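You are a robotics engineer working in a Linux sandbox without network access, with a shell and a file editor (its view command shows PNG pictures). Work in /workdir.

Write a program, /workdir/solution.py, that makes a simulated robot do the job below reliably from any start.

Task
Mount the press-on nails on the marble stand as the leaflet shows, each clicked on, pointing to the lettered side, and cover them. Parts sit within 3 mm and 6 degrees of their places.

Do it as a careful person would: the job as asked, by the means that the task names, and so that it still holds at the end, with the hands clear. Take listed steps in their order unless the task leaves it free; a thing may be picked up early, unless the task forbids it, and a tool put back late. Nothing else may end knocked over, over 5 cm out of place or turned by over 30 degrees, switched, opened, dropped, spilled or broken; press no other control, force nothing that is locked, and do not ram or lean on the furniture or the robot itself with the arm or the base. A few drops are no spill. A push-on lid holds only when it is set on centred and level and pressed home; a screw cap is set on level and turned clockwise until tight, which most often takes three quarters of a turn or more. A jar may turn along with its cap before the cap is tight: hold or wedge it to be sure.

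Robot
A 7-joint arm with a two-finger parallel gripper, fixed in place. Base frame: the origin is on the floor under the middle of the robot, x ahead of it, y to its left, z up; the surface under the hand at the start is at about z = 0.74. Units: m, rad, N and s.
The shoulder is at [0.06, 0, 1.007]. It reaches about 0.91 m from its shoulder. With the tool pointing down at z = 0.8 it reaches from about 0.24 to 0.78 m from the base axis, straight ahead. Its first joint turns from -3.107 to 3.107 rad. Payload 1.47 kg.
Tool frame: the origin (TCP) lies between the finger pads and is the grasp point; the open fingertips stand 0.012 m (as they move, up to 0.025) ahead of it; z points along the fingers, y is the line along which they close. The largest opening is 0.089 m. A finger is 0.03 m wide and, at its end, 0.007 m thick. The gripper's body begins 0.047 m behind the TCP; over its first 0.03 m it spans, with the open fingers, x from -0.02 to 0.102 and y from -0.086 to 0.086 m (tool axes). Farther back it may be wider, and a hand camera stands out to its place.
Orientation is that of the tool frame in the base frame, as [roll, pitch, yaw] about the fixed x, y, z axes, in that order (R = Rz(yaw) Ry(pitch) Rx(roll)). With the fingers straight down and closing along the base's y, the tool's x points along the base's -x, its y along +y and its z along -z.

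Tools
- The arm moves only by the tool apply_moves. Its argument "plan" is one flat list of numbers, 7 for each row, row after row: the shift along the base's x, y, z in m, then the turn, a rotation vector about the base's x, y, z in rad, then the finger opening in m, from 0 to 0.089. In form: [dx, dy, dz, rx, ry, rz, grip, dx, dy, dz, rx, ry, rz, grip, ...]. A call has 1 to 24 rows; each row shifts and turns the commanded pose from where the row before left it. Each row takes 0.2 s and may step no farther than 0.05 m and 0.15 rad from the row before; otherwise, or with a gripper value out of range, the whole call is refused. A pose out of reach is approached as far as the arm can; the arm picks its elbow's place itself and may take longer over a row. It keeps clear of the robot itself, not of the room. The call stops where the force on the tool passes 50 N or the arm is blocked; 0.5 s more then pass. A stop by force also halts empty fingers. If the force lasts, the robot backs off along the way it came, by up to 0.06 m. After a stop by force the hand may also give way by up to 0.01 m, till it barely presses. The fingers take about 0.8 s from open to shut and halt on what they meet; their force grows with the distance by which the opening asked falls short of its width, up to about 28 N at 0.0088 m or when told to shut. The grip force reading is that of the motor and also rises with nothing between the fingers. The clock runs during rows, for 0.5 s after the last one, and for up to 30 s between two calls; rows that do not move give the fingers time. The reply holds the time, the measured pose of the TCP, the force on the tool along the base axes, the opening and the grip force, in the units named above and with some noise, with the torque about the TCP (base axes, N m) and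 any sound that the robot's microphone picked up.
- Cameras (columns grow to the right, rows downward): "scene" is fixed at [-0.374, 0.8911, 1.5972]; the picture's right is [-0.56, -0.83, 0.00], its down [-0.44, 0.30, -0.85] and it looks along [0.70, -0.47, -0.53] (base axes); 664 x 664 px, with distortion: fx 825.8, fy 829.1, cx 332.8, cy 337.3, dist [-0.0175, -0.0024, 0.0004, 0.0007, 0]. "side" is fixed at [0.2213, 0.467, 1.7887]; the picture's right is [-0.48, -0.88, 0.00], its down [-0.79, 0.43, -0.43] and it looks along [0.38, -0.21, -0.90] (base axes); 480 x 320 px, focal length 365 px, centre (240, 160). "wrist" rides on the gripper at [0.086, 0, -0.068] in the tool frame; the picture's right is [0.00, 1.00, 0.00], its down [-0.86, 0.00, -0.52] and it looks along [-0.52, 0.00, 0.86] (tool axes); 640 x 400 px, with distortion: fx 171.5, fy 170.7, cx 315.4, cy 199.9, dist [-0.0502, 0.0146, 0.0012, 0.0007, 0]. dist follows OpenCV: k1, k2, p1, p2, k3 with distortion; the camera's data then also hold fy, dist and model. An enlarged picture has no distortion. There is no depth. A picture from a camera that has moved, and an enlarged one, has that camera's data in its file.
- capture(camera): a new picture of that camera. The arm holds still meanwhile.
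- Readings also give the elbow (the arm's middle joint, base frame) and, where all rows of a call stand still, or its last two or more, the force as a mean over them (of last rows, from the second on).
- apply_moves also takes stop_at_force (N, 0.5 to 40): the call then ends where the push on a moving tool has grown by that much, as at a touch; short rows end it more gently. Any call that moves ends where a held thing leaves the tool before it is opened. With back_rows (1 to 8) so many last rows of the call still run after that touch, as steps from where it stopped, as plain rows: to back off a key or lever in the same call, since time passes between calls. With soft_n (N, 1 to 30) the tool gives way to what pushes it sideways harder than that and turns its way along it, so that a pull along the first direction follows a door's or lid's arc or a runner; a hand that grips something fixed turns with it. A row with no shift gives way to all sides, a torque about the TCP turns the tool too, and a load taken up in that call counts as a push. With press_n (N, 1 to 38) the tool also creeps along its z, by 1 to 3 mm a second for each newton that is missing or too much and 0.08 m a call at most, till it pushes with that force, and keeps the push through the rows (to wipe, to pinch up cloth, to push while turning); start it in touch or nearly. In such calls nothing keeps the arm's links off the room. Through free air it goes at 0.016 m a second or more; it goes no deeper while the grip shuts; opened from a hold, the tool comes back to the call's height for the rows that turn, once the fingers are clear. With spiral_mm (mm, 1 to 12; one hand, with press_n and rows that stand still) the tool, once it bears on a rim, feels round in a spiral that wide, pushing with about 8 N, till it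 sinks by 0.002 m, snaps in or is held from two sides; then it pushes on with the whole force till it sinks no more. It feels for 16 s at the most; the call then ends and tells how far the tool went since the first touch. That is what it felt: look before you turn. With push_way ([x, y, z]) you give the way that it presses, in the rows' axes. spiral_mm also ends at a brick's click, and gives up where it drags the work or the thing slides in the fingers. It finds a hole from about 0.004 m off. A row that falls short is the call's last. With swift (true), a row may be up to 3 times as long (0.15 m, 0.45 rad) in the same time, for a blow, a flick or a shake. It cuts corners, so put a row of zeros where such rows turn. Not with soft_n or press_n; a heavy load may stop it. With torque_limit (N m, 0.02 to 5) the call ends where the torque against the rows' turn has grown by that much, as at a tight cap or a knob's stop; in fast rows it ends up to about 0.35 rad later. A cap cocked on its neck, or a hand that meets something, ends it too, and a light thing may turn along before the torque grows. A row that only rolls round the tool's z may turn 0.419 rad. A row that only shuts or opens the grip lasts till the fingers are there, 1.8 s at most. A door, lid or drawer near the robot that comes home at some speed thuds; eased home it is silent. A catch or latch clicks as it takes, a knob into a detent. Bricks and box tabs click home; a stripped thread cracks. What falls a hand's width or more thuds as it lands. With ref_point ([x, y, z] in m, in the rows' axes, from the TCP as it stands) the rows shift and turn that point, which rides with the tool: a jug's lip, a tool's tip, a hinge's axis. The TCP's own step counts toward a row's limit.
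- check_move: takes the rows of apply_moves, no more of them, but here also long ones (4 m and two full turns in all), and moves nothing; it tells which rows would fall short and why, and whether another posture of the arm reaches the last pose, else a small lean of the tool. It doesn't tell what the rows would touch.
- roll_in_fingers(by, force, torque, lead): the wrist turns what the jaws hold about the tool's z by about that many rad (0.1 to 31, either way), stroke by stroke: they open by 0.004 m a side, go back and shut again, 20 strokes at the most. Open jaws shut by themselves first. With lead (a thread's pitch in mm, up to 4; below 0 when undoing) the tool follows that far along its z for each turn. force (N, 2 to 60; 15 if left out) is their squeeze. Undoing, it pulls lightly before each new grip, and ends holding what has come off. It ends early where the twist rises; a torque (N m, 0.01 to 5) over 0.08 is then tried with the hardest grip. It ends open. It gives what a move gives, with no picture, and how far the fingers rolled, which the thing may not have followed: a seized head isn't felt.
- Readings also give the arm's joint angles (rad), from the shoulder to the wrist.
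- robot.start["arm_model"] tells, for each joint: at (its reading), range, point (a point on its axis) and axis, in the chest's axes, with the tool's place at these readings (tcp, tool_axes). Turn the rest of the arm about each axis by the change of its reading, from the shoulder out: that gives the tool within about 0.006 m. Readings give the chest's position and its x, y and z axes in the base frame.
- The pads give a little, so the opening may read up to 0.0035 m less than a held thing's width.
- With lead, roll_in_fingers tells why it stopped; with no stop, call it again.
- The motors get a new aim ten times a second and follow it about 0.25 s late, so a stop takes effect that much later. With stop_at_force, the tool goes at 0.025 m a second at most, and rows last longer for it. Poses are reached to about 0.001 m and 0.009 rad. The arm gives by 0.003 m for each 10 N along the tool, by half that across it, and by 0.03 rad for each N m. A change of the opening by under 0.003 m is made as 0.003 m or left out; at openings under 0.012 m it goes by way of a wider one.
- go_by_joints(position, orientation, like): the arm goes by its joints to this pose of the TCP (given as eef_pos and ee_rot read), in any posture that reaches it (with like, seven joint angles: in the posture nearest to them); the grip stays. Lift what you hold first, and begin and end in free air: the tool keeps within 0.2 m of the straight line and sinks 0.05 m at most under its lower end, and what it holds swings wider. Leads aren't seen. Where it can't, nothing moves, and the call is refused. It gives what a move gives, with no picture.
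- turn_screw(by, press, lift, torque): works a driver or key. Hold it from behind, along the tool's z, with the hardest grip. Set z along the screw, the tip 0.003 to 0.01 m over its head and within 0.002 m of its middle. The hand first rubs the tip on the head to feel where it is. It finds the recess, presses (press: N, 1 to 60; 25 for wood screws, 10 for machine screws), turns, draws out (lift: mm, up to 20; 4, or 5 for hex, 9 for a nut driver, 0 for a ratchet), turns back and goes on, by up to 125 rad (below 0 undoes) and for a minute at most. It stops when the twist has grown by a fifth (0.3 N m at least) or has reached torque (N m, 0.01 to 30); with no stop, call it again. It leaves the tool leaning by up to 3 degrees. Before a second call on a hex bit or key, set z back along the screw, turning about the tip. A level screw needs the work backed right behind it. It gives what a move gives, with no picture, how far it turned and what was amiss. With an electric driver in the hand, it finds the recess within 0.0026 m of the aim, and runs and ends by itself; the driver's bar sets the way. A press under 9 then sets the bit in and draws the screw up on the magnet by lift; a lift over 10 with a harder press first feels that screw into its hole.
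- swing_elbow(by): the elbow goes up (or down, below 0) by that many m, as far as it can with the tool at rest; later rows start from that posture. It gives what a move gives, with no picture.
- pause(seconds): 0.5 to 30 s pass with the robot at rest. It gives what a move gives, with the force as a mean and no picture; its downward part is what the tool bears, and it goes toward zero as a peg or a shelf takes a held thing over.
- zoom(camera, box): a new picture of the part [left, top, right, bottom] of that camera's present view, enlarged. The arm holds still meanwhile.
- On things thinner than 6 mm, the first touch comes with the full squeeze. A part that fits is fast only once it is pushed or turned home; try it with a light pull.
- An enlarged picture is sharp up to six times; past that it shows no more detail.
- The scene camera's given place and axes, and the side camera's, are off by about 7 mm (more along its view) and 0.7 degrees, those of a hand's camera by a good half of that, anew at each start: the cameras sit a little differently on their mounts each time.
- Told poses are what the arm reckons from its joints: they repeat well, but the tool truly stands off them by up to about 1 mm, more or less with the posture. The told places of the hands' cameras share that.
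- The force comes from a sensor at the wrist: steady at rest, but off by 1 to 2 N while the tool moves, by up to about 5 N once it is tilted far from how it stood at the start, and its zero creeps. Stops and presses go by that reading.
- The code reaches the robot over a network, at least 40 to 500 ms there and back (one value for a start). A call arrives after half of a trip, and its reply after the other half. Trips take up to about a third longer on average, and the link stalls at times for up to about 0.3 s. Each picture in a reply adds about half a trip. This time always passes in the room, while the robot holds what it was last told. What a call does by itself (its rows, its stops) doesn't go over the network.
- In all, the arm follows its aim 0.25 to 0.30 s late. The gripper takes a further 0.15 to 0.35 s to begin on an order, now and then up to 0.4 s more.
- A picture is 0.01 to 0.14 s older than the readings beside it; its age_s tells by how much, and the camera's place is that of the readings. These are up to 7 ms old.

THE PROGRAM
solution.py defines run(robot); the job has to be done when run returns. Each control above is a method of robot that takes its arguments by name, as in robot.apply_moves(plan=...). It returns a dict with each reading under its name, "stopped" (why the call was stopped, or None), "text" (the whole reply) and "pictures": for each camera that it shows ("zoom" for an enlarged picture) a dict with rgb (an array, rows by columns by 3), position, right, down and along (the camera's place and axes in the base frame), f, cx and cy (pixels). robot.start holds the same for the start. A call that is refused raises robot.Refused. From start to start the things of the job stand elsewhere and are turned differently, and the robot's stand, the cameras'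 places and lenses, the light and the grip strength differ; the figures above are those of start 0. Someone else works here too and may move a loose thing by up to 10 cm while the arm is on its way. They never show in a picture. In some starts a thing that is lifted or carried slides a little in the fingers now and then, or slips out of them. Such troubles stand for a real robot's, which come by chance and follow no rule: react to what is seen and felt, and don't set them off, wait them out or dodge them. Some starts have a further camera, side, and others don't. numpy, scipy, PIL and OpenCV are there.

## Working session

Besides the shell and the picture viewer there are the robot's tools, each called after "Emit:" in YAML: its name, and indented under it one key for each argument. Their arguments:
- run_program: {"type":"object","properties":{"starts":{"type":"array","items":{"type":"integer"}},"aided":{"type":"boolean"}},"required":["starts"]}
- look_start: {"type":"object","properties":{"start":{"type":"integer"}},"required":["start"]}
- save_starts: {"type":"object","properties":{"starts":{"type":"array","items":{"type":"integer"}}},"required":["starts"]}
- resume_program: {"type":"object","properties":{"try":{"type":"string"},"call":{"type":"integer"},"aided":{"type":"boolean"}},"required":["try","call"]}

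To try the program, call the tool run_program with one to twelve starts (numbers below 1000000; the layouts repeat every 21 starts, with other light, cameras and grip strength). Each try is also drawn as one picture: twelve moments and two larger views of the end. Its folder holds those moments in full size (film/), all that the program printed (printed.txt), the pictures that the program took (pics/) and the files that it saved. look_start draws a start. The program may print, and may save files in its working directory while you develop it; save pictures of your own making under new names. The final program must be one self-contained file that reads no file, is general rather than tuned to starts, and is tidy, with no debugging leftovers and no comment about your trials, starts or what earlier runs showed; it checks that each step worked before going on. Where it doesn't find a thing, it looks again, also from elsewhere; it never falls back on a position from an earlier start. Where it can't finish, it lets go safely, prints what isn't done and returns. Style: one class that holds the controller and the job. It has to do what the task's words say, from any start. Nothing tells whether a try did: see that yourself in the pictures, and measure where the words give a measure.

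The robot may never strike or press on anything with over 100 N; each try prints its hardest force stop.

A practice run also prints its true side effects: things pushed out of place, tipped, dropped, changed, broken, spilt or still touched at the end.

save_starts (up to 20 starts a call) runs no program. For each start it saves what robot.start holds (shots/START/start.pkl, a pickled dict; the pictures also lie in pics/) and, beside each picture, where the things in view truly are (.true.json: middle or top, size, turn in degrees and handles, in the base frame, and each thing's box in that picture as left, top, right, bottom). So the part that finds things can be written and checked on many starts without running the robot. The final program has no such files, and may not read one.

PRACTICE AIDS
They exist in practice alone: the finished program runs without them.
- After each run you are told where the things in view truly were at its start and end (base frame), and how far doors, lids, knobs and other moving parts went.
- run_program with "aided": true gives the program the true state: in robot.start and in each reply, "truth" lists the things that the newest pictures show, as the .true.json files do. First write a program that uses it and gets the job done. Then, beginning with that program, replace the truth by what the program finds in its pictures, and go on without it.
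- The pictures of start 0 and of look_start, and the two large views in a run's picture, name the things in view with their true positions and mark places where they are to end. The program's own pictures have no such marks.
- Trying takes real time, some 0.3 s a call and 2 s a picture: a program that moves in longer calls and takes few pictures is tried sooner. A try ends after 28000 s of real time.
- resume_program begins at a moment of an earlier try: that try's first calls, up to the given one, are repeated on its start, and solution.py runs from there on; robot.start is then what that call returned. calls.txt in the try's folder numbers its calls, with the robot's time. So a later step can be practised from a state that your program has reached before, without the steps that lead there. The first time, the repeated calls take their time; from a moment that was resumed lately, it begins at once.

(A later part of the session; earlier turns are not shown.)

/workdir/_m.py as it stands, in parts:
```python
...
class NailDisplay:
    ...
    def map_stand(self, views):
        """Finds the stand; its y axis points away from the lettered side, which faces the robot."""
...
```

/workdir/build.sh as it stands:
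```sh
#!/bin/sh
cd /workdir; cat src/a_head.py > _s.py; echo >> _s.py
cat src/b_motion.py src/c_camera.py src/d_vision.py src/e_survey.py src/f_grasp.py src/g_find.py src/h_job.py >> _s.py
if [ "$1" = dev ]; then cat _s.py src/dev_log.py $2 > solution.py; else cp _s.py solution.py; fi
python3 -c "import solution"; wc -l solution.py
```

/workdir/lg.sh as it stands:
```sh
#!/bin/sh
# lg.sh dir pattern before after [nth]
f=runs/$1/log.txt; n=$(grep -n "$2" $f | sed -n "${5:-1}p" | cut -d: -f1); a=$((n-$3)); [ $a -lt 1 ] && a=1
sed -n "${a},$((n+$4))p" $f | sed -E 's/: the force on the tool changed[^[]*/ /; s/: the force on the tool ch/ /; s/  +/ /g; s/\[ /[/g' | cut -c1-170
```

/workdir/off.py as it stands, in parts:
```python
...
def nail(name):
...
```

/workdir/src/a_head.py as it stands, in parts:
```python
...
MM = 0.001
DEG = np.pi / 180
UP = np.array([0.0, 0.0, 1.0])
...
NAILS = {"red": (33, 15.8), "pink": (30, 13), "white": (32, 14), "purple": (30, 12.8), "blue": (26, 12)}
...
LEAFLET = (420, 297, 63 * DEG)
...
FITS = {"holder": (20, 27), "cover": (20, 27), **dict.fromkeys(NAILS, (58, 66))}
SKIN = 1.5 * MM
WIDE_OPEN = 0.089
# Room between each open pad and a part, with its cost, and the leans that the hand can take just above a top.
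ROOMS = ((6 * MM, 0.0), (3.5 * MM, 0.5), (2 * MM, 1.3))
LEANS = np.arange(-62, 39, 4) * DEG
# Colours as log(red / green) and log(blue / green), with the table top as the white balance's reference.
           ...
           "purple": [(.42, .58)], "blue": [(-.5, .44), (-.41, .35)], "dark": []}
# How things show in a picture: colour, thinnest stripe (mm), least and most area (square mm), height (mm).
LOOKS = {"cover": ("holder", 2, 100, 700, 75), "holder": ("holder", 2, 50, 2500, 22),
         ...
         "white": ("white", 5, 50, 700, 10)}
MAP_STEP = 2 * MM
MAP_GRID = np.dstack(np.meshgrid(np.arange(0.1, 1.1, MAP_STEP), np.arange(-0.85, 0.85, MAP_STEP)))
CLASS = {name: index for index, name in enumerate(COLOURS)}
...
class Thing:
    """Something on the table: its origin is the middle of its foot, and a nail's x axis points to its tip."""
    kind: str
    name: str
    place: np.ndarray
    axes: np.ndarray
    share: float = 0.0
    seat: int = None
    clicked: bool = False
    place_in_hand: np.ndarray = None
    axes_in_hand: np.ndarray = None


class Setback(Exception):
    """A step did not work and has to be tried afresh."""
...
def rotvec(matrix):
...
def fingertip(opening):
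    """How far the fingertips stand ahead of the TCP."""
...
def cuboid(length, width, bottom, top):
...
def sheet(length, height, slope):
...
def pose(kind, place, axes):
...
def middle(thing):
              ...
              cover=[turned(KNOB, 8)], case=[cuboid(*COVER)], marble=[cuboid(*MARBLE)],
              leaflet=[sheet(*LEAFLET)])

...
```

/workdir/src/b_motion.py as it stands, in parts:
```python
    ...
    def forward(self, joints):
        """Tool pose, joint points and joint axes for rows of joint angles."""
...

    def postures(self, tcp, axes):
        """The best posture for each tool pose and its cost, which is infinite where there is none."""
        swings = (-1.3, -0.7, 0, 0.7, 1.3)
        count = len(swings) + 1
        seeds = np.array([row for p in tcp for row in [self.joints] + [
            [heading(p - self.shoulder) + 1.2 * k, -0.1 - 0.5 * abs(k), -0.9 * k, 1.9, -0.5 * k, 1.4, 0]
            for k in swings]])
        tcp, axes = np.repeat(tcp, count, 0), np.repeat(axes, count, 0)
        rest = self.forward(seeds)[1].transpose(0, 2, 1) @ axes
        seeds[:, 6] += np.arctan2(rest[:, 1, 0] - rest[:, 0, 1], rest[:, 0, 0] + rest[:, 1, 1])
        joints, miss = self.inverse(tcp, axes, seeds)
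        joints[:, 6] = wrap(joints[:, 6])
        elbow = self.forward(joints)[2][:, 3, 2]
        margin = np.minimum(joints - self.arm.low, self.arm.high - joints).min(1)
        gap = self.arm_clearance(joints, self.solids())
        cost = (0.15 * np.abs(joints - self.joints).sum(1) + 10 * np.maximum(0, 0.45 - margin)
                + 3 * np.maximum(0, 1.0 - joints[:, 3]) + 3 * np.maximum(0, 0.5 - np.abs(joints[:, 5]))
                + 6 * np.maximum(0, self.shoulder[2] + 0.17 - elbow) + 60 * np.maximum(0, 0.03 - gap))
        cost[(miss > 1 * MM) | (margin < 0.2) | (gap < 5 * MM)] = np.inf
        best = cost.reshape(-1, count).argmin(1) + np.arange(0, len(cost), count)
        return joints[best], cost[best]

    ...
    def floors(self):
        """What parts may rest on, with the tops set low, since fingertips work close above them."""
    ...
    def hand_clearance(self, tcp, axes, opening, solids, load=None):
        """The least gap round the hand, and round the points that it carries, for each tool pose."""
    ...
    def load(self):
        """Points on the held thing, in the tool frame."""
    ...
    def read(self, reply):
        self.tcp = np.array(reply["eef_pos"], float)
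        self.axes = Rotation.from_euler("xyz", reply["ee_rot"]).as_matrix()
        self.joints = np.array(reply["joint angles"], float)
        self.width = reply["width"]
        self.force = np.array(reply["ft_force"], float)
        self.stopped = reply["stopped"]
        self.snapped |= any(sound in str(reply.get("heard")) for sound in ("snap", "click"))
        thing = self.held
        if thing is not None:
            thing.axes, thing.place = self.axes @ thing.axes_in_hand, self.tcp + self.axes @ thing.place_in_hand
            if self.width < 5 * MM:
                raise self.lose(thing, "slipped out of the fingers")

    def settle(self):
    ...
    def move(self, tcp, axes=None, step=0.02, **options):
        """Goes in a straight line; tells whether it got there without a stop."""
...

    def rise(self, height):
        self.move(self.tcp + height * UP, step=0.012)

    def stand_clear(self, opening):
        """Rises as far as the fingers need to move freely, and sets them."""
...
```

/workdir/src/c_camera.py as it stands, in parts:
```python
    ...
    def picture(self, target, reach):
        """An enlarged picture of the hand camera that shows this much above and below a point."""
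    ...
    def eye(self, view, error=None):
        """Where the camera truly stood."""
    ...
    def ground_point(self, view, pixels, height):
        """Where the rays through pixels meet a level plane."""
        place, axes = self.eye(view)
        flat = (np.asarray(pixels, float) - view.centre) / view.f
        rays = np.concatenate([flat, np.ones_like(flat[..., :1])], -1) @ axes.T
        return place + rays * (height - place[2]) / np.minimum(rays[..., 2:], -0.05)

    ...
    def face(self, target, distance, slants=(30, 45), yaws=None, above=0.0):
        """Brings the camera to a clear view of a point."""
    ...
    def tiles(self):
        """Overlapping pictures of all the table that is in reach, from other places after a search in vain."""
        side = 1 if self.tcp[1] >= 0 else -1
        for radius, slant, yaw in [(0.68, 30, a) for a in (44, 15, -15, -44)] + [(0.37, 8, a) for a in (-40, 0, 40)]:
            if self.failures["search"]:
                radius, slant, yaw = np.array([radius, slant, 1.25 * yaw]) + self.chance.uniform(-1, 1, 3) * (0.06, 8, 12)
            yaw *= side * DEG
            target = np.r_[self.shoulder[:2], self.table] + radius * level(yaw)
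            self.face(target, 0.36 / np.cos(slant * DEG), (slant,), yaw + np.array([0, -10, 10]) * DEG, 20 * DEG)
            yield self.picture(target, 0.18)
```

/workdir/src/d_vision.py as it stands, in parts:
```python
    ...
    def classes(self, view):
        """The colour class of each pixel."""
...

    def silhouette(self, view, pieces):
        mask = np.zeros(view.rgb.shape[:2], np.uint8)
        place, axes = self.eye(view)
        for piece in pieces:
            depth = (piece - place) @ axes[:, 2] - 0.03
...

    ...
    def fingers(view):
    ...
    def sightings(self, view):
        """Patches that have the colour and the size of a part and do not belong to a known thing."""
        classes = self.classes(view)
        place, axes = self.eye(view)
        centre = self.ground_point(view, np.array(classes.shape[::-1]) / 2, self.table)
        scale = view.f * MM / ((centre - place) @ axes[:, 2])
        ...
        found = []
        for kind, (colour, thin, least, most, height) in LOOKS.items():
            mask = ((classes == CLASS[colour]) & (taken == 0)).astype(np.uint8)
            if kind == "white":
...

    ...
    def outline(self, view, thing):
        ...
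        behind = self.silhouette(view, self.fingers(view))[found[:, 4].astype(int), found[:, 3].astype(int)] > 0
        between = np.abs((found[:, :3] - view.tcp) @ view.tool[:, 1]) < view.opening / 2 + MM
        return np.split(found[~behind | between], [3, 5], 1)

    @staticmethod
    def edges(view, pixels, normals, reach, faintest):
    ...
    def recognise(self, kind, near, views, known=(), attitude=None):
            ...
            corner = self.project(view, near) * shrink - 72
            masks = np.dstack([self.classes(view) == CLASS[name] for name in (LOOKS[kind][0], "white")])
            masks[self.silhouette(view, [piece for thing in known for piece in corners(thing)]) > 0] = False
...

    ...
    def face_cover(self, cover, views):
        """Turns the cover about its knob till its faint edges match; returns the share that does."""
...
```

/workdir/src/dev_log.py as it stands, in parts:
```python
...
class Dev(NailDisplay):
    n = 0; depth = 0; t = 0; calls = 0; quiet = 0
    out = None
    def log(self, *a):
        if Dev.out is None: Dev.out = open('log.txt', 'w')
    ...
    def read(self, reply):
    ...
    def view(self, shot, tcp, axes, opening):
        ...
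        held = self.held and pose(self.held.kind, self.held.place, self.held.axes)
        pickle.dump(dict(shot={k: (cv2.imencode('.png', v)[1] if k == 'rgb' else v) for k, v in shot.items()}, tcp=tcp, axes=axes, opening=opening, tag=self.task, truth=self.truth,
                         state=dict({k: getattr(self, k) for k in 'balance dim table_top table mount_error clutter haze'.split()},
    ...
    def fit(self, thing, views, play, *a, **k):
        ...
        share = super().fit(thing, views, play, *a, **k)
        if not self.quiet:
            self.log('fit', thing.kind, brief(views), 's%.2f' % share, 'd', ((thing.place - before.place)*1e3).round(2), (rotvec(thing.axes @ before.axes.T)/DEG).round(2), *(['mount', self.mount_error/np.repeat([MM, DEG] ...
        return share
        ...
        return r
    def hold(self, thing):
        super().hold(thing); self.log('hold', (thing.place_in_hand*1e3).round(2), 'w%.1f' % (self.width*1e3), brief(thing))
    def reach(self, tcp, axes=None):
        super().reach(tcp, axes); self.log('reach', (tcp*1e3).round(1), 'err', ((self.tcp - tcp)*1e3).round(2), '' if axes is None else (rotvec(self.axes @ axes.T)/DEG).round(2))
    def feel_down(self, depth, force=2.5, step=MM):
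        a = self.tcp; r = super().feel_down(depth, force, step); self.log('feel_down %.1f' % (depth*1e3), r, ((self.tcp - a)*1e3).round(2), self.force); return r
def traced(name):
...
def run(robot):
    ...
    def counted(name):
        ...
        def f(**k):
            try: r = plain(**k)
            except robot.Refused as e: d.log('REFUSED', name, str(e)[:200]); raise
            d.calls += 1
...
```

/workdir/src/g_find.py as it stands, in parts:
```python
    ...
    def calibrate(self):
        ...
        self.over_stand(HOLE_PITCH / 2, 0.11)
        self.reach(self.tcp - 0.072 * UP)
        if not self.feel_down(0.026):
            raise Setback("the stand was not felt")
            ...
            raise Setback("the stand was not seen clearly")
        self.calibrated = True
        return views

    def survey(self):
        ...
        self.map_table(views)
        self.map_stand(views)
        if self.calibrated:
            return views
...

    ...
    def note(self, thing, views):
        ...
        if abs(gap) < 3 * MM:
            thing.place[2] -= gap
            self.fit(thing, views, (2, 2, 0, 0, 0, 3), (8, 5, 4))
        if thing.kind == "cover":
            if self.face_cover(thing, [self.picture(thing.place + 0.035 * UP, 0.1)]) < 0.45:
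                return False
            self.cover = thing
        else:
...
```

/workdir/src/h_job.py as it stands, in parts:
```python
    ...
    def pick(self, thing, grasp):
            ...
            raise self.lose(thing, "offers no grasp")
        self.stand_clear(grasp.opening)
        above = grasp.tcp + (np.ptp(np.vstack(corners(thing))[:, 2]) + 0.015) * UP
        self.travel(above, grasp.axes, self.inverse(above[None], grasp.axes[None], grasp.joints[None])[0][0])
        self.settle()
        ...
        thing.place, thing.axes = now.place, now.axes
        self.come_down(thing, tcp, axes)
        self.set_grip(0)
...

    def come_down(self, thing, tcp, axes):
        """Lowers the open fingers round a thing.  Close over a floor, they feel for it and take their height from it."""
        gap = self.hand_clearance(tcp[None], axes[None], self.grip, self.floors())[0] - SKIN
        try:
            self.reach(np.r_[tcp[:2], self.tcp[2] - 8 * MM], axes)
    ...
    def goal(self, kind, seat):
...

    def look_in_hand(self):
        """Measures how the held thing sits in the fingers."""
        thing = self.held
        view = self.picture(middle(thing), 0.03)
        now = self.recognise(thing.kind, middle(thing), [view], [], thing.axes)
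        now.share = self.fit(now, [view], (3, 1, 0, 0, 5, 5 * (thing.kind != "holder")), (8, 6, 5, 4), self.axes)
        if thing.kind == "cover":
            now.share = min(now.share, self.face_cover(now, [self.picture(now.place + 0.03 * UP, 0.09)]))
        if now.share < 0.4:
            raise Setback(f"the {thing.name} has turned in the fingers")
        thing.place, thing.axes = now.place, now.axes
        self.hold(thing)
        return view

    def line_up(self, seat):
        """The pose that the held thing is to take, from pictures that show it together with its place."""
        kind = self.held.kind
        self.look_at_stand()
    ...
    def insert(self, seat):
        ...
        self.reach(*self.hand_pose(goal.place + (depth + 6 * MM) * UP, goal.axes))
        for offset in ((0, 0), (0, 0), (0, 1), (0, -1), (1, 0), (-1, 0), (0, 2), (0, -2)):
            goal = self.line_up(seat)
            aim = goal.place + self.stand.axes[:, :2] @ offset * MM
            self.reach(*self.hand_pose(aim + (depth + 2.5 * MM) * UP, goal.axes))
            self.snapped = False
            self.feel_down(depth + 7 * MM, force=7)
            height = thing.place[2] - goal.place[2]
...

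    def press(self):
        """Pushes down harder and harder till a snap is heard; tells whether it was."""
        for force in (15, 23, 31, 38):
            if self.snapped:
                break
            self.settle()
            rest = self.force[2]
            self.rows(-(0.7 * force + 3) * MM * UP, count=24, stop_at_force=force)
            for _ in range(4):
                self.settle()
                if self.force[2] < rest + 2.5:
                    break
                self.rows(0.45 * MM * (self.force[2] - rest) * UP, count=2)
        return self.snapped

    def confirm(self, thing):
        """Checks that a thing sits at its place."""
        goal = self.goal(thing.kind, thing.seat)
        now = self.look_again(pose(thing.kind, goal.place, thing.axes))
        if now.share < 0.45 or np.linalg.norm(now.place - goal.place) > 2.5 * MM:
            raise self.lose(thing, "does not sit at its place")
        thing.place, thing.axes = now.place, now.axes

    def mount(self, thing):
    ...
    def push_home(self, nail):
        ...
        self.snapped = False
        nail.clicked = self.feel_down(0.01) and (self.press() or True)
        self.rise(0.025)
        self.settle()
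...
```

View /workdir/m.png

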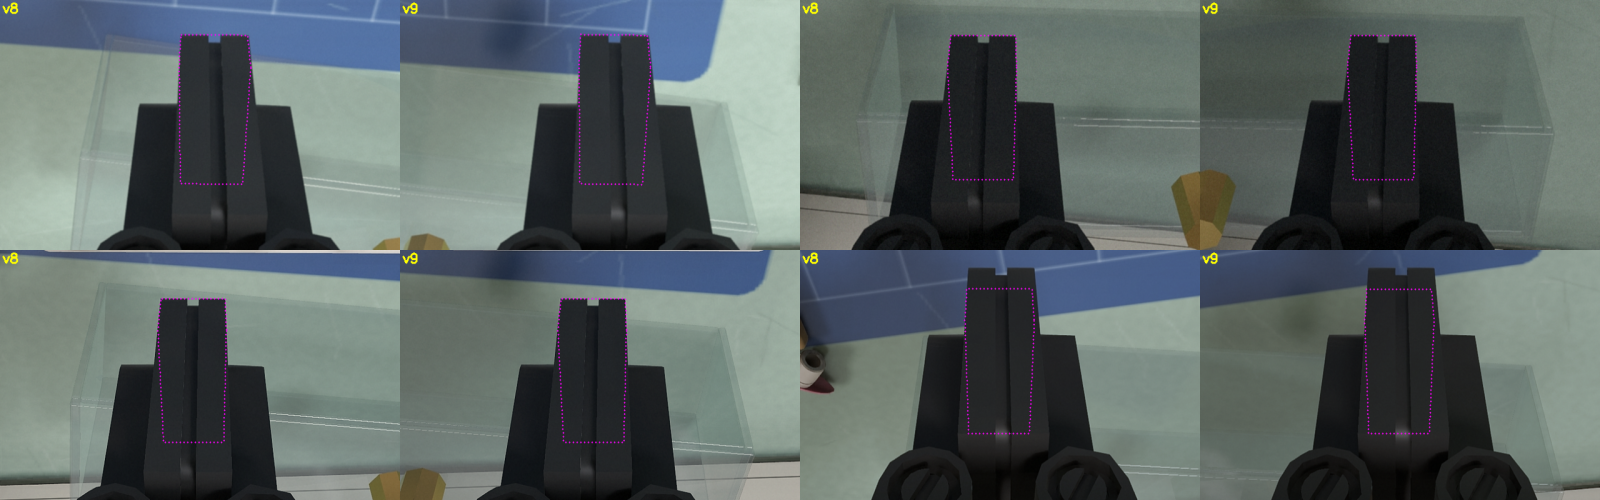

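```bash
cd /workdir && rm -rf src_v1 && cp -r src src_v1 && cat > e.py <<'E'
import re
def sub(f,a,b,n=1):
    s=open('src/'+f).read(); assert s.count(a)>=1,(f,a); assert n!=1 or s.count(a)==1,(f,a,s.count(a)); open('src/'+f,'w').write(s.replace(a,b))
def between(f,a,b,new):
    s=open('src/'+f).read(); i=s.index(a); k=s.index(b,i+1) if b else len(s); open('src/'+f,'w').write(s[:i]+new+s[k:])
E
cat > e1.py <<'E'
from e import *
# constants
sub('a_head.py','SKIN = 1.5 * MM\n','''SKIN = 1.5 * MM
# How far the joints give (rad for each N m), and the hand itself along and about its axes (m for each N, rad for each N m).
JOINT_GIVE = np.repeat([1.2e-3, 1.85e-3], (4, 3))
HAND_GIVE = np.diag([0.15 * MM, 0.15 * MM, 0.3 * MM, 0.03, 0.03, 0.03])
''')
between('a_head.py','# How things show in a picture','MAP_STEP','''# How things show in a picture: colours, thinnest stripe (mm), least and most area (square mm), height (mm).
LOOKS = {"cover": (["holder"], 2, 100, 700, 75), "holder": (["holder"], 2, 50, 2500, 22),
         **{kind: ([kind], 1.5, 14, 700, 12) for kind in ("red", "purple", "pink", "blue")},
         "white": (["white"], 5, 50, 700, 10)}
'''.replace('"cover": (["holder"]','"cover": (["holder", "wood"]'))
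sub('a_head.py','    share: float = 0.0\n','    share: float = 0.0\n    lift: float = 0.0\n')
sub('a_head.py','''              leaflet=[sheet(*LEAFLET)])''','''              leaflet=[sheet(*LEAFLET)], fingertips=[cuboid(1, 12.4, -8, 0) + (14.5 * MM, 0, fingertip(0))])''')
sub('d_vision.py','''        for kind, (colour, thin, least, most, height) in LOOKS.items():
            mask = ((classes == CLASS[colour]) & (taken == 0)).astype(np.uint8)''','''        for kind, (colours, thin, least, most, height) in LOOKS.items():
            mask = (self.coloured(view, colours) & (taken == 0)).astype(np.uint8)''')
sub('d_vision.py','''        classes = self.classes(view)
        place, axes = self.eye(view)
        centre = self.ground_point(view, np.array(classes.shape[::-1]) / 2, self.table)''','''        place, axes = self.eye(view)
        centre = self.ground_point(view, np.array(view.rgb.shape[1::-1]) / 2, self.table)''')
sub('d_vision.py','''    def silhouette(self''','''    def coloured(self, view, colours):
        return np.isin(self.classes(view), [CLASS[name] for name in colours])

    def silhouette(self''')
sub('d_vision.py','''np.dstack([self.classes(view) == CLASS[name] for name in (LOOKS[kind][0], "white")])''','''np.dstack([self.coloured(view, colours) for colours in (LOOKS[kind][0], ["white"])])''')
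# motion
sub('b_motion.py','''        self.force = np.array(reply["ft_force"], float)
''','''        self.wrench = np.r_[reply["ft_force"], reply["moment"]]
''')
sub('b_motion.py','''    def postures(self''','''    def compliance(self):
        """How the tool shifts and turns under the force and the torque that it bears."""
        tcp, axes, points, directions = (part[0] for part in self.forward(self.joints[None]))
        jacobian, both = np.c_[np.cross(directions, tcp - points), directions].T, np.kron(np.eye(2), axes)
        return (jacobian * JOINT_GIVE) @ jacobian.T + both @ HAND_GIVE @ both.T

    def postures(self''')
between('b_motion.py','    def reach(self','    def rise(','''    def reach(self, tcp, axes=None, within=0.6 * MM):
        """Goes a short way in free air and takes out what the joints' friction leaves over."""
        for _ in range(3):
            if not self.move(tcp, axes, stop_at_force=6) and np.linalg.norm(tcp - self.tcp) > 3 * MM:
                raise Setback("the hand met something on its way")
            self.settle()
            if np.linalg.norm((tcp - self.tcp) * (1, 1, 0.5)) < within:
                break

''')
between('h_job.py','    def press(self','    def confirm(','''    def press(self):
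        """Pushes straight down, harder and harder, till a snap is heard; tells whether it was.

        The arm bends under the push, so its aim is led against the bending and the hand stays over the part.
        """
        self.settle()
        tcp, axes, rest = self.tcp, self.axes, self.wrench

        def bear(force):
            astray = np.r_[(tcp - self.tcp) * (1, 1, 0), rotvec(axes @ self.axes.T)]
            change = astray - self.compliance() @ (rest + (0, 0, force, 0, 0, 0) - self.wrench)
            return self.rows(change[:3], change[3:], 2)

        force = 0
        while not self.snapped and force < 42 and bear(force + 3.5):
            force += 3.5
        for _ in range(8):
            if self.wrench[2] - rest[2] < 2:
                break
            bear(max(0, self.wrench[2] - rest[2] - 10))
        return self.snapped

''')
between('h_job.py','    def look_in_hand(self','    def line_up(','''    def look_in_hand(self):
        """Measures how the held thing sits in the fingers."""
        thing = self.held
        view = self.picture(middle(thing), 0.03)
        guesses = [pose(thing.kind, thing.place + self.axes[:, 0] * shift * MM, thing.axes) for shift in (0, -2, 2, -4, 4)]
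        for guess in guesses:
            guess.share = self.fit(guess, [view], (2, 1, 0, 0, 2, 4 * (thing.kind in NAILS)), (12, 8, 6, 5, 4), self.axes)
        now = max(guesses, key=lambda guess: guess.share - 15 * np.linalg.norm(guess.place - thing.place))
        if thing.kind == "cover":
            now.share = min(now.share, self.face_cover(now, [self.picture(now.place + 0.03 * UP, 0.09)]))
        if now.share < 0.3:
            raise Setback(f"the {thing.name} has turned in the fingers")
        thing.place, thing.axes = now.place, now.axes
        self.hold(thing)
        return view

''')
sub('h_job.py','''for offset in ((0, 0), (0, 0), (0, 1), (0, -1), (1, 0), (-1, 0), (0, 2), (0, -2)):''','''for offset in ((0, 0), (0, 0), (0, 1), (0, -1), (1, 0), (-1, 0)):''')
sub('h_job.py','self.feel_down(depth + 7 * MM, force=7)','self.feel_down(depth + 12 * MM, force=7)')
sub('h_job.py','''(depth + 2.5 * MM) * UP, goal.axes))''','''(depth + 2.5 * MM) * UP, goal.axes), 0.4 * MM)''')
sub('h_job.py','''        nail.clicked = self.feel_down(0.01) and (self.press() or True)
''','''        if self.feel_down(0.01):
            self.press()
            nail.clicked = True
''')
sub('h_job.py','''        self.stand_clear(grasp.opening)
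        above =''','''        self.stand_clear(grasp.opening)
        thing.place, grasp.tcp = thing.place + thing.lift * UP, grasp.tcp + thing.lift * UP
        above =''')
sub('h_job.py','''        gap = self.hand_clearance(tcp[None], axes[None], self.grip, self.floors())[0] - SKIN
''','''        gap = self.hand_clearance(tcp[None] - thing.lift * UP, axes[None], self.grip, self.floors())[0] - SKIN
        thing.lift = 0.0
''')
sub('g_find.py','''            thing.place[2] -= gap
            self.fit(thing, views, (2, 2, 0, 0, 0, 3), (8, 5, 4))
''','''            self.fit(thing, views, (2, 2, 0, 0, 0, 3), (8, 5, 4))
            thing.lift = gap
            thing.place[2] -= gap
''')
sub('g_find.py','''        self.reach(self.tcp - 0.072 * UP)
''','''        shut = self.picture(self.tcp + 0.02 * self.axes[:, 2], 0.02)
        self.reach(self.tcp - 0.072 * UP)
''')
sub('g_find.py','''        self.calibrated = True
''','''        tips = pose("fingertips", shut.tcp, shut.tool)
        if self.fit(tips, [shut], (2, 2, 0, 0, 0, 0), (24, 16, 10, 6, 4), shut.tool) > 0.35:
            self.mount_error[:3] -= (tips.place - shut.tcp) @ shut.axes
        self.calibrated = True
''')
sub('g_find.py','''        self.map_stand(views)
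''','''        if self.stand_moved or not self.calibrated:
            self.map_stand(views)
''')
sub('d_vision.py','''< view.opening / 2 + MM
''','''< view.opening / 2 + MM
        if thing.kind == "fingertips":
            between[:] = True
''')
sub('c_camera.py','''            self.face(target, 0.36 / np.cos(slant * DEG), (slant,), yaw + np.array([0, -10, 10]) * DEG, 20 * DEG)
            yield self.picture(target, 0.18)
''','''            try:
                self.face(target, 0.36 / np.cos(slant * DEG), (slant,), yaw + np.array([0, -10, 10]) * DEG, 20 * DEG)
            except Setback as setback:
                print(f"A view is left out: {setback}.")
            yield self.picture(target, 0.18)
''')
sub('dev_log.py','self.force); return r','self.wrench[:3]); return r')
sub('dev_log.py','''    def reach(self, tcp, axes=None):
        super().reach(tcp, axes);''','''    pressing = None
    def press(self):
        self.pressing = self.tcp
        try: return super().press()
        finally: self.pressing = None
    def rows(self, *a, **k):
        r = super().rows(*a, **k)
        if self.pressing is not None: self.log('bear', ((self.tcp - self.pressing)*1e3).round(1), self.wrench)
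        return r
    def hop(self, tcp, axes, joints):
        self.aim = (self.joints, joints, self.tcp, tcp); super().hop(tcp, axes, joints)
    def reach(self, tcp, axes=None, within=0.6 * MM):
        t0 = self.t; super().reach(tcp, axes, within);''')
sub('dev_log.py',"self.log('reach', (tcp","self.log('reach %.0fs' % (self.t - t0), (tcp")
sub('dev_log.py',"str(e)[:200]); raise","str(e)[:30], *d.aim); raise")
sub('dev_log.py',"tcp=tcp, axes=axes, opening=opening,","tcp=tcp, axes=axes, opening=opening, joints=self.joints,")
sub('dev_log.py','''    def hold(self, thing):''','''    def look_in_hand(self):
        self.quiet += 1; t = self.held; p = t.place_in_hand.copy(); a = t.axes_in_hand.copy(); self.shares = []
        try: return super().look_in_hand()
        finally: self.quiet -= 1; self.log('in_hand v%d' % self.n, np.array(self.shares), ((t.place_in_hand - p)*1e3).round(2), (rotvec(t.axes_in_hand @ a.T)/DEG).round(1))
    def hold(self, thing):''')
sub('dev_log.py','''        if not self.quiet:
''','''        self.shares.append(share)
        if not self.quiet:
''')
sub('dev_log.py','    out = None\n','    out = None; shares = []\n')
E
python3 e1.py && grep -n "self.force" src/*.py; ./build.sh dev; python3 - <<'E'
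import pickle
s=pickle.load(open('/workdir/runs/015_start0/start.pkl','rb')); print(s.keys())
E
```

```text
src/x_comp.py:11:            rec.append(dict(u=u.copy(),tcp=self.tcp,axes=self.axes,q=self.joints,f=self.force,m=np.array(r2['moment']),f0=np.array(r['ft_force']),tcp0=np.array(r['eef_pos']),stop=r['stopped'],t=r2['time']))
1621 solution.py
dict_keys(['stopped', 'text', 'time', 'eef_pos', 'ee_rot', 'ft_force', 'moment', 'width', 'grip_force', 'joint angles', 'elbow', 'chest position', 'chest axes', 'truth', 'pictures', 'arm_model'])
```

```bash
cd /workdir && cat > e1.py <<'E'
from e import *
sub('h_job.py','''        thing.place, grasp.tcp = thing.place + thing.lift * UP, grasp.tcp + thing.lift * UP
''','''        lift, thing.lift = thing.lift * UP, 0.0
        thing.place, grasp.tcp = thing.place + lift, grasp.tcp + lift
''')
sub('h_job.py','''        gap = self.hand_clearance(tcp[None] - thing.lift * UP, axes[None], self.grip, self.floors())[0] - SKIN
        thing.lift = 0.0
''','''        gap = self.hand_clearance(tcp[None] - lift, axes[None], self.grip, self.floors())[0] - SKIN
''')
sub('h_job.py','self.come_down(thing, tcp, axes)','self.come_down(thing, tcp, axes, lift)')
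sub('h_job.py','def come_down(self, thing, tcp, axes)','def come_down(self, thing, tcp, axes, lift)')
E
python3 e1.py; ./build.sh dev
```

```text
1621 solution.py
```

Emit:
run_program:
  starts: [0,1,2,3,4,5]
  aided: true

```text
start 0: the program ran to its end; ended at 1596 s after 1156 calls; force stops 0; side effects: none; picture: runs/016_start0/film.png
truly, at the start (base frame, m): marble nail stand middle [0.512, 0.156, 0.753], turned -86.0 degrees; nail tip holder middle [0.464, 0.522, 0.749], turned 89.0 degrees; nail tip holder middle [0.477, 0.578, 0.763], turned 12.0 degrees; nail tip holder middle [0.54, 0.455, 0.771], turned -90.0 degrees; nail tip holder middle [0.596, 0.674, 0.763], turned -117.0 degrees; nail tip holder middle [0.471, 0.437, 0.749], turned -94.0 degrees; clear dust cover middle [0.628, 0.17, 0.782], turned -95.0 degrees; red press-on nail middle [0.583, -0.226, 0.756], turned -26.0 degrees; pink press-on nail middle [0.587, -0.152, 0.754], turned -87.0 degrees; white press-on nail middle [0.716, -0.173, 0.748], turned -109.0 degrees; purple press-on nail middle [0.538, -0.145, 0.756], turned -90.0 degrees; blue press-on nail middle [0.428, -0.076, 0.746], turned 125.0 degrees; nail tip board middle [0.55, -0.145, 0.747], turned -90.0 degrees
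truly, at the end (base frame, m): marble nail stand middle [0.512, 0.156, 0.753], turned -86.0 degrees; nail tip holder middle [0.509, 0.2, 0.783], turned 58.0 degrees; nail tip holder middle [0.516, 0.113, 0.783], turned 4.0 degrees; nail tip holder middle [0.52, 0.068, 0.783], turned -71.0 degrees; nail tip holder middle [0.512, 0.156, 0.783], turned -4.0 degrees; nail tip holder middle [0.505, 0.244, 0.783], turned 96.0 degrees; clear dust cover middle [0.513, 0.155, 0.802], turned -86.0 degrees; red press-on nail middle [0.503, 0.243, 0.807], turned -83.0 degrees; pink press-on nail middle [0.507, 0.2, 0.807], turned -86.0 degrees; white press-on nail middle [0.51, 0.156, 0.807], turned -85.0 degrees; purple press-on nail middle [0.514, 0.112, 0.807], turned -85.0 degrees; blue press-on nail middle [0.518, 0.068, 0.807], turned -85.0 degrees; nail display leaflet middle [0.817, 0.191, 0.873], turned -83.0 degrees; tip holder board middle [0.55, 0.455, 0.744], turned -90.0 degrees; nail tip board middle [0.55, -0.145, 0.747], turned -90.0 degrees
Setback: the holder slipped out of the fingers.
Setback: the blue nail slipped out of the fingers.
The nails are mounted and covered.
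t 1596 calls 1154 pics 156 cpu 51

start 1: the program ran to its end; ended at 1589 s after 1277 calls; force stops 0; side effects: none; picture: runs/016_start1/film.png
truly, at the start (base frame, m): marble nail stand middle [0.552, 0.1, 0.753], turned -89.0 degrees; nail tip holder middle [0.46, 0.28, 0.763], turned 23.0 degrees; nail tip holder middle [0.483, 0.502, 0.749], turned -91.0 degrees; nail tip holder middle [0.553, 0.385, 0.771], turned -94.0 degrees; nail tip holder middle [0.732, 0.351, 0.763], turned -154.0 degrees; nail tip holder middle [0.477, 0.375, 0.749], turned -83.0 degrees; clear dust cover middle [0.64, 0.105, 0.782], turned -90.0 degrees; red press-on nail middle [0.599, -0.331, 0.756], turned -73.0 degrees; pink press-on nail middle [0.441, 0.094, 0.748], turned 116.0 degrees; white press-on nail middle [0.608, -0.277, 0.756], turned 176.0 degrees; purple press-on nail middle [0.554, -0.215, 0.756], turned -91.0 degrees; blue press-on nail middle [0.585, -0.176, 0.754], turned 13.0 degrees; tip holder board middle [0.563, 0.384, 0.744], turned -94.0 degrees
truly, at the end (base frame, m): marble nail stand middle [0.552, 0.1, 0.753], turned -89.0 degrees; nail tip holder middle [0.554, 0.012, 0.783], turned 102.0 degrees; nail tip holder middle [0.551, 0.144, 0.783], turned 35.0 degrees; nail tip holder middle [0.553, 0.056, 0.783], turned -93.0 degrees; nail tip holder middle [0.551, 0.101, 0.783], turned -10.0 degrees; nail tip holder middle [0.55, 0.188, 0.783], turned -77.0 degrees; clear dust cover middle [0.552, 0.101, 0.802], turned -88.0 degrees; red press-on nail middle [0.548, 0.188, 0.807], turned -90.0 degrees; pink press-on nail middle [0.549, 0.144, 0.807], turned -89.0 degrees; white press-on nail middle [0.549, 0.101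, 0.807], turned -88.0 degrees; purple press-on nail middle [0.551, 0.056, 0.807], turned -89.0 degrees; blue press-on nail middle [0.552, 0.012, 0.807], turned -88.0 degrees; nail display leaflet middle [0.838, 0.092, 0.873], turned -97.0 degrees; tip holder board middle [0.563, 0.384, 0.744], turned -94.0 degrees; nail tip board middle [0.566, -0.215, 0.747], turned -91.0 degrees
truly, parts that move: noodle press thickness dial turns from 0 (shut) to 100 (open) degrees: 0 at the start, 0 to 0 on the way, 0 at the end
Setback: the holder slipped out of the fingers.
Setback: the holder slipped out of the fingers.
Setback: the holder slipped out of the fingers.
Setback: the holder slipped out of the fingers.
Setback: the holder slipped out of the fingers.
The nails are mounted and covered.
t 1589 calls 1273 pics 163 cpu 53

start 2: the program ran to its end; ended at 1817 s after 1154 calls; force stops 0; side effects: none; picture: runs/016_start2/film.png
truly, at the start (base frame, m): marble nail stand middle [0.535, -0.011, 0.753], turned -86.0 degrees; nail tip holder middle [0.543, 0.24, 0.771], turned 101.0 degrees; nail tip holder middle [0.653, 0.208, 0.763], turned 3.0 degrees; nail tip holder middle [0.519, 0.283, 0.771], turned -90.0 degrees; nail tip holder middle [0.745, 0.258, 0.763], turned 96.0 degrees; nail tip holder middle [0.62, 0.435, 0.763], turned -67.0 degrees; clear dust cover middle [0.642, -0.001, 0.782], turned -92.0 degrees; red press-on nail middle [0.767, -0.256, 0.748], turned 135.0 degrees; pink press-on nail middle [0.454, -0.118, 0.748], turned -8.0 degrees; white press-on nail middle [0.576, -0.413, 0.756], turned -144.0 degrees; purple press-on nail middle [0.545, -0.295, 0.756], turned -92.0 degrees; blue press-on nail middle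 [0.533, -0.227, 0.754], turned -140.0 degrees; tip holder board middle [0.529, 0.283, 0.744], turned -90.0 degrees; nail display leaflet middle [0.813, 0.002, 0.873], turned -82.0 degrees
truly, at the end (base frame, m): marble nail stand middle [0.535, -0.011, 0.753], turned -86.0 degrees; nail tip holder middle [0.539, -0.055, 0.783], turned 59.0 degrees; nail tip holder middle [0.536, -0.012, 0.783], turned -29.0 degrees; nail tip holder middle [0.542, -0.099, 0.783], turned -177.0 degrees; nail tip holder middle [0.528, 0.077, 0.783], turned 159.0 degrees; nail tip holder middle [0.531, 0.032, 0.783], turned -125.0 degrees; clear dust cover middle [0.536, -0.012, 0.802], turned -86.0 degrees; red press-on nail middle [0.526, 0.077, 0.807], turned -86.0 degrees; pink press-on nail middle [0.529, 0.032, 0.807], turned -86.0 degrees; white press-on nail middle [0.533, -0.012, 0.807], turned -86.0 degrees; purple press-on nail middle [0.537, -0.055, 0.807], turned -86.0 degrees; blue press-on nail middle [0.54, -0.099, 0.807], turned -85.0 degrees; nail display leaflet middle [0.813, 0.002, 0.873], turned -82.0 degrees; nail tip board middle [0.557, -0.295, 0.747], turned -92.0 degrees; tip holder board middle [0.529, 0.283, 0.744], turned -90.0 degrees
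truly, parts that move: noodle press thickness dial turns from 0 (shut) to 100 (open) degrees: 0 at the start, 0 to 0 on the way, 0 at the end
Setback: the red nail slipped out of the fingers.
Setback: the pink nail slipped out of the fingers.
The nails are mounted and covered.
t 1817 calls 1148 pics 144 cpu 64

start 3: the program ran to its end; ended at 1328 s after 1093 calls; force stops 0; side effects: none; picture: runs/016_start3/film.png
truly, at the start (base frame, m): marble nail stand middle [0.517, 0.16, 0.753], turned -100.0 degrees; nail tip holder middle [0.481, 0.571, 0.749], turned 86.0 degrees; nail tip holder middle [0.592, 0.589, 0.771], turned 154.0 degrees; nail tip holder middle [0.563, 0.484, 0.771], turned -84.0 degrees; nail tip holder middle [0.761, 0.409, 0.763], turned -118.0 degrees; nail tip holder middle [0.411, 0.475, 0.763], turned -38.0 degrees; clear dust cover middle [0.656, 0.149, 0.782], turned -104.0 degrees; red press-on nail middle [0.589, -0.226, 0.756], turned 17.0 degrees; pink press-on nail middle [0.61, -0.009, 0.746], turned 56.0 degrees; white press-on nail middle [0.65, -0.362, 0.748], turned 54.0 degrees; purple press-on nail middle [0.538, -0.145, 0.756], turned -90.0 degrees; blue press-on nail middle [0.416, 0.014, 0.746], turned 0.0 degrees; nail tip board middle [0.55, -0.145, 0.747], turned -90.0 degrees
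truly, at the end (base frame, m): marble nail stand middle [0.517, 0.16, 0.753], turned -100.0 degrees; nail tip holder middle [0.532, 0.246, 0.783], turned 142.0 degrees; nail tip holder middle [0.518, 0.16, 0.783], turned -105.0 degrees; nail tip holder middle [0.51, 0.116, 0.783], turned -78.0 degrees; nail tip holder middle [0.525, 0.204, 0.783], turned -98.0 degrees; nail tip holder middle [0.503, 0.074, 0.783], turned -5.0 degrees; clear dust cover middle [0.518, 0.161, 0.802], turned -99.0 degrees; red press-on nail middle [0.53, 0.247, 0.807], turned -100.0 degrees; pink press-on nail middle [0.523, 0.204, 0.807], turned -99.0 degrees; white press-on nail middle [0.515, 0.16, 0.807], turned -99.0 degrees; purple press-on nail middle [0.508, 0.117, 0.807], turned -100.0 degrees; blue press-on nail middle [0.501, 0.074, 0.807], turned -100.0 degrees; nail display leaflet middle [0.835, 0.156, 0.873], turned -92.0 degrees; nail tip board middle [0.55, -0.145, 0.747], turned -90.0 degrees; tip holder board middle [0.573, 0.485, 0.744], turned -84.0 degrees
truly, parts that move: noodle press thickness dial turns from 0 (shut) to 100 (open) degrees: 0 at the start, 0 to 0 on the way, 0 at the end
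Setback: the red nail slipped out of the fingers.
The nails are mounted and covered.
t 1328 calls 1093 pics 146 cpu 55

start 4: the program ran to its end; ended at 1212 s after 1024 calls; force stops 0; side effects: none; picture: runs/016_start4/film.png
truly, at the start (base frame, m): marble nail stand middle [0.593, 0.047, 0.753], turned -92.0 degrees; nail tip holder middle [0.622, 0.287, 0.771], turned 62.0 degrees; nail tip holder middle [0.448, 0.338, 0.763], turned 121.0 degrees; nail tip holder middle [0.585, 0.387, 0.771], turned -89.0 degrees; nail tip holder middle [0.698, 0.238, 0.763], turned -168.0 degrees; nail tip holder middle [0.779, 0.431, 0.763], turned 124.0 degrees; clear dust cover middle [0.708, 0.062, 0.782], turned -84.0 degrees; red press-on nail middle [0.741, -0.183, 0.748], turned 33.0 degrees; pink press-on nail middle [0.377, -0.142, 0.748], turned 150.0 degrees; white press-on nail middle [0.689, -0.344, 0.748], turned 142.0 degrees; purple press-on nail middle [0.586, -0.244, 0.756], turned -90.0 degrees; blue press-on nail middle [0.509, -0.029, 0.746], turned -34.0 degrees; tip holder board middle [0.595, 0.387, 0.744], turned -89.0 degrees
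truly, at the end (base frame, m): marble nail stand middle [0.593, 0.047, 0.753], turned -92.0 degrees; nail tip holder middle [0.592, 0.002, 0.783], turned 76.0 degrees; nail tip holder middle [0.59, -0.041, 0.783], turned 118.0 degrees; nail tip holder middle [0.592, 0.047, 0.783], turned -92.0 degrees; nail tip holder middle [0.595, 0.092, 0.783], turned -127.0 degrees; nail tip holder middle [0.595, 0.135, 0.783], turned -31.0 degrees; clear dust cover middle [0.593, 0.047, 0.802], turned -92.0 degrees; red press-on nail middle [0.593, 0.136, 0.807], turned -92.0 degrees; pink press-on nail middle [0.593, 0.092, 0.807], turned -94.0 degrees; white press-on nail middle [0.59, 0.047, 0.807], turned -92.0 degrees; purple press-on nail middle [0.589, 0.002, 0.807], turned -91.0 degrees; blue press-on nail middle [0.588, -0.041, 0.807], turned -92.0 degrees; nail display leaflet middle [0.883, 0.017, 0.873], turned -90.0 degrees; nail tip board middle [0.598, -0.244, 0.747], turned -90.0 degrees; tip holder board middle [0.595, 0.387, 0.744], turned -89.0 degrees
truly, parts that move: noodle press thickness dial turns from 0 (shut) to 100 (open) degrees: 0 at the start, 0 to 0 on the way, 0 at the end
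Setback: the red nail does not go in.
Setback: the cover is no longer where it was.
The nails are mounted and covered.
t 1212 calls 1018 pics 148 cpu 45

start 5: the program ran to its end; ended at 1149 s after 953 calls; force stops 0; side effects: none; picture: runs/016_start5/film.png
truly, at the start (base frame, m): marble nail stand middle [0.532, 0.048, 0.753], turned -89.0 degrees; nail tip holder middle [0.692, 0.312, 0.763], turned -61.0 degrees; nail tip holder middle [0.365, 0.298, 0.763], turned -172.0 degrees; nail tip holder middle [0.54, 0.355, 0.771], turned -90.0 degrees; nail tip holder middle [0.452, 0.37, 0.763], turned 173.0 degrees; nail tip holder middle [0.678, 0.453, 0.763], turned -114.0 degrees; clear dust cover middle [0.65, 0.056, 0.782], turned -90.0 degrees; red press-on nail middle [0.745, -0.234, 0.748], turned 156.0 degrees; pink press-on nail middle [0.418, -0.085, 0.748], turned 179.0 degrees; white press-on nail middle [0.631, -0.177, 0.748], turned 146.0 degrees; purple press-on nail middle [0.538, -0.245, 0.756], turned -90.0 degrees; blue press-on nail middle [0.58, -0.164, 0.754], turned 110.0 degrees; nail tip board middle [0.55, -0.245, 0.747], turned -90.0 degrees
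truly, at the end (base frame, m): marble nail stand middle [0.532, 0.048, 0.753], turned -89.0 degrees; nail tip holder middle [0.531, 0.092, 0.783], turned -138.0 degrees; nail tip holder middle [0.535, -0.041, 0.783], turned 56.0 degrees; nail tip holder middle [0.532, 0.047, 0.783], turned -135.0 degrees; nail tip holder middle [0.533, 0.003, 0.783], turned 126.0 degrees; nail tip holder middle [0.531, 0.136, 0.783], turned 169.0 degrees; clear dust cover middle [0.532, 0.047, 0.802], turned -89.0 degrees; red press-on nail middle [0.529, 0.136, 0.807], turned -90.0 degrees; pink press-on nail middle [0.529, 0.092, 0.807], turned -89.0 degrees; white press-on nail middle [0.529, 0.047, 0.807], turned -89.0 degrees; purple press-on nail middle [0.531, 0.003, 0.807], turned -89.0 degrees; blue press-on nail middle [0.532, -0.041, 0.807], turned -88.0 degrees; nail display leaflet middle [0.799, 0.052, 0.873], turned -89.0 degrees; nail tip board middle [0.55, -0.245, 0.747], turned -90.0 degrees; tip holder board middle [0.55, 0.355, 0.744], turned -90.0 degrees
truly, parts that move: noodle press thickness dial turns from 0 (shut) to 100 (open) degrees: 0 at the start, 0 to 0 on the way, 0 at the end
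The nails are mounted and covered.
t 1149 calls 947 pics 124 cpu 43
```

```bash
cd /workdir; ./lg.sh 016_start0 " press" 14 22; for s in 0 1 2 3 4 5; do echo "== $s"; grep -A16 " press" runs/016_start$s/log.txt | grep -E "^.* ! " | grep -E "snap|click" | sed -E 's/  +/ /g' | cut -c1-120; grep -c push_home runs/016_start$s/log.txt; done
```

```text
 848.7 #597 ! None stopped in row 5: the force on the too [514.3 112.3 834.5] [-0.2 0. 0.9] w12.8
 850.0 #598 feel_down 20.0 True [0.9 0.3 -2.2] [-0.3 0. 0.7]
 850.0 #598 hold [0.18 0.15 28.56] w12.8 <purple [515.5 112.6 806. ] rpy[0.1 -0.1 -175.6] s0.81>
 852.2 #600 line_up 1
 852.2 #601 fit stand [v92] s0.78 d [0.03 0.01 0. ] [0. 0. 0.02]
 852.2 #602 hold [-0.1 0.12 28.56] w12.8 <purple [515.6 112.3 812.2] rpy[0.1 -1.2 -175.3] s0.81>
 852.2 #602 in_hand v93 [0.49 0.45 0.47 0.33 0.34] [-0.29 -0.03 0. ] [-0. 1.1 -0.3]
 852.2 #602 fit holder [v93] s0.65 d [0.64 0.57 0. ] [0. 0. 0.]
 852.2 #602 -> <purple [514.9 112.3 798. ] rpy[0. 0. -175.5] s0.00> cpu 0.1
 855.3 #604 reach 3s [512.9 112.1 837. ] err [-0.22 -0.08 -0.55] [0.34 0.18 0.15]
 857.4 #605 ! None stopped in row 7: the force on the too [513.6 112.5 834. ] [0. -0.3 -0.5] w12.8
 861.7 #607 ! None stopped in row 11: the force on the to [513.1 112.5 828.6] [-0.7 -0.1 1.7] w12.8
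 865.0 #609 ! None stopped in row 6: the force on the too [513.5 112.4 828.6] [-0.9 -0.3 2.8] w12.8
 866.2 #610 feel_down 20.0 True [0.5 0.4 -7.9] [-0.8 -0.3 2.6]
 866.2 #610 press
 868.7 #612 bear [-0.7 -0.3 -0.2] [0.3 -0.1 3.7 -0.02 0.01 0.04]
 869.9 #613 bear [0. -0.2 -0.7] [-1. -0.5 9.9 0.01 0.07 0.03]
 871.1 #614 bear [-0.1 -0.1 -0.8] [-0.7 -0.2 11.5 -0.04 -0.02 0.03]
 872.3 #615 ! snap [512.9 112.4 826.7] [-1.7 -1. 16.4] w12.8
 872.3 #615 bear [-0.3 0. -1.8] [-1.7 -1. 16.4 -0.08 0.05 0.03]
 873.5 #616 bear [-0.4 -0.1 -1.6] [-0.8 0.2 7.1 0.02 0.09 0.04]
 874.7 #617 bear [-0.3 0. -1.6] [-1.7 -1.4 3.8 -0.13 0.13 0.03]
 874.7 #617 -> True cpu 0.0
 874.7 #617 release 0.004
 879.3 #620 confirm <purple [514.7 112.8 798.4] rpy[-0.4 -0.4 -175.3] s0.81 seat1>
 879.3 #621 recognise [v94] <purple [514.8 112.5 798. ] rpy[-0.4 -0.4 -175. ] s0.78> d [0.55 0.71 0. ] dyaw 0.3
 879.3 #621 mount <red [582.9 -223.3 748. ] rpy[0. 0. -116.3] s0.78>
 879.3 #621 plan <red [582.9 -223.3 748. ] rpy[0. 0. -116.3] s0.78>
 879.3 #621 -> grasp(w15.8 o27.8 tcp[582.9 -223.3 776.1] lean-0 putNone c0.0) cpu 0.0
 879.3 #621 pick <red [582.9 -223.3 748. ] rpy[0. 0. -116.3] s0.78> grasp(w15.8 o27.8 tcp[582.9 -223.3 776.1] lean-0 putNone c0.0)
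 894.6 #631 recognise [v95] <red [582.7 -224.3 748.7] rpy[0. 0. -116.2] s0.78> d [-0.23 -0.95 0. ] dyaw 0.1
 899.7 #635 reach 5s [582.7 -224.3 800.6] err [0.1 0.16 -0.3 ] [-0.09 -0.18 0.03]
 902.5 #637 reach 3s [582.7 -224.3 781.8] err [0.3 0.36 0.43] [-0.09 -0.18 0.03]
 905.8 #639 feel_down 5.4 False [0. -0.1 -5.7] [0. 0.1 0.3]
 907.4 #640 hold [0.38 -0.16 27.82] w15.6 <red [583. -224.4 748.7] rpy[0. 0. -116.2] s0.78>
 908.9 #641 insert -2
 919.1 #646 line_up -2
== 0
 872.3 #615 ! snap [512.9 112.4 826.7] [-1.7 -1. 16.4] w12.8
1021.1 #730 ! snap [505. 244.2 824.5] [ 0.6 0.5 24.1] w15.6
1108.5 #800 ! snap [510.8 156.3 827. ] [ 0.5 0.4 17.8] w13.6
1298.3 #932 ! snap [508.3 200.2 825.5] [-0.6 0.2 23.2] w12.8
1506.9 #1082 ! snap [518.9 68.6 822.7] [ 1.5 0.4 24.4] w12.4
0
== 1
1008.6 #793 ! snap [553.4 55.8 826.7] [-0.6 -1.1 15.8] w12.7
1082.2 #856 ! snap [550.3 101.6 826.2] [ 1.1 -1.3 16.9] w13.7
1188.7 #947 ! snap [549.9 189.3 837.5] [ 0.9 -0.6 26.7] w0.0
1350.8 #1077 ! snap [551. 144.7 825. ] [ 1. -0.5 21.1] w12.7
1484.3 #1183 ! snap [553.1 11.4 825.2] [ 0.8 0. 15.3] w12.4
1
== 2
 752.0 #475 ! snap [537.4 -55.8 826. ] [-0.7 -0.1 20. ] w12.8
 839.2 #531 ! snap [533.3 -12.4 826. ] [ 1.5 0.3 26.8] w13.6
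1229.9 #773 ! snap [531.8 31.9 825.2] [ 0.9 -0.3 10.8] w12.8
1428.5 #899 ! snap [540.6 -98.5 825.5] [-0.3 -1.5 14.6] w12.3
1741.3 #1096 ! snap [528.6 76. 825.5] [-0.1 0.5 21.9] w15.6
0
== 3
 668.7 #538 ! snap [510.5 117.8 826. ] [-2.2 -0.4 16.9] w12.8
 762.2 #616 ! snap [517.9 160.7 825.8] [-1.5 -0.3 16.1] w13.6
 928.2 #760 ! snap [502.6 74.5 838.4] [-0.7 0.3 26.7] w0.0
1138.8 #933 ! snap [524.7 204.2 825. ] [ 0. -0.2 23.4] w12.8
1268.4 #1039 ! snap [530.7 247.7 827.7] [-0.1 0.4 18.8] w15.6
1
== 4
 575.4 #465 ! snap [588.8 1.6 825.7] [ 0.5 0.6 21.4] w12.7
 781.5 #647 ! snap [592.9 46.6 825.5] [-0.2 0.3 13.2] w13.6
 841.7 #705 ! snap [593.9 134.9 828.2] [ 1.2 -0.1 16.8] w15.5
1014.5 #848 ! snap [592.7 91.5 827.1] [-1.7 -0.4 21. ] w12.7
1137.6 #949 ! snap [590.1 -41.4 822.9] [ 0.4 -0.4 15.5] w12.5
0
== 5
 582.3 #473 ! snap [532.2 3.6 825.5] [ 0.6 0.3 14.3] w12.7
 654.6 #534 ! snap [531.7 47.2 826.3] [ 1.5 1.1 14.5] w13.5
 789.7 #648 ! snap [530.5 135.7 826. ] [-0.2 0.4 21.1] w15.7
 969.8 #792 ! snap [531.8 92.3 825.8] [ 1.1 0.3 15.4] w12.7
1092.0 #896 ! snap [532.6 -40.8 825.6] [-0.5 0.1 19.6] w12.4
0
```

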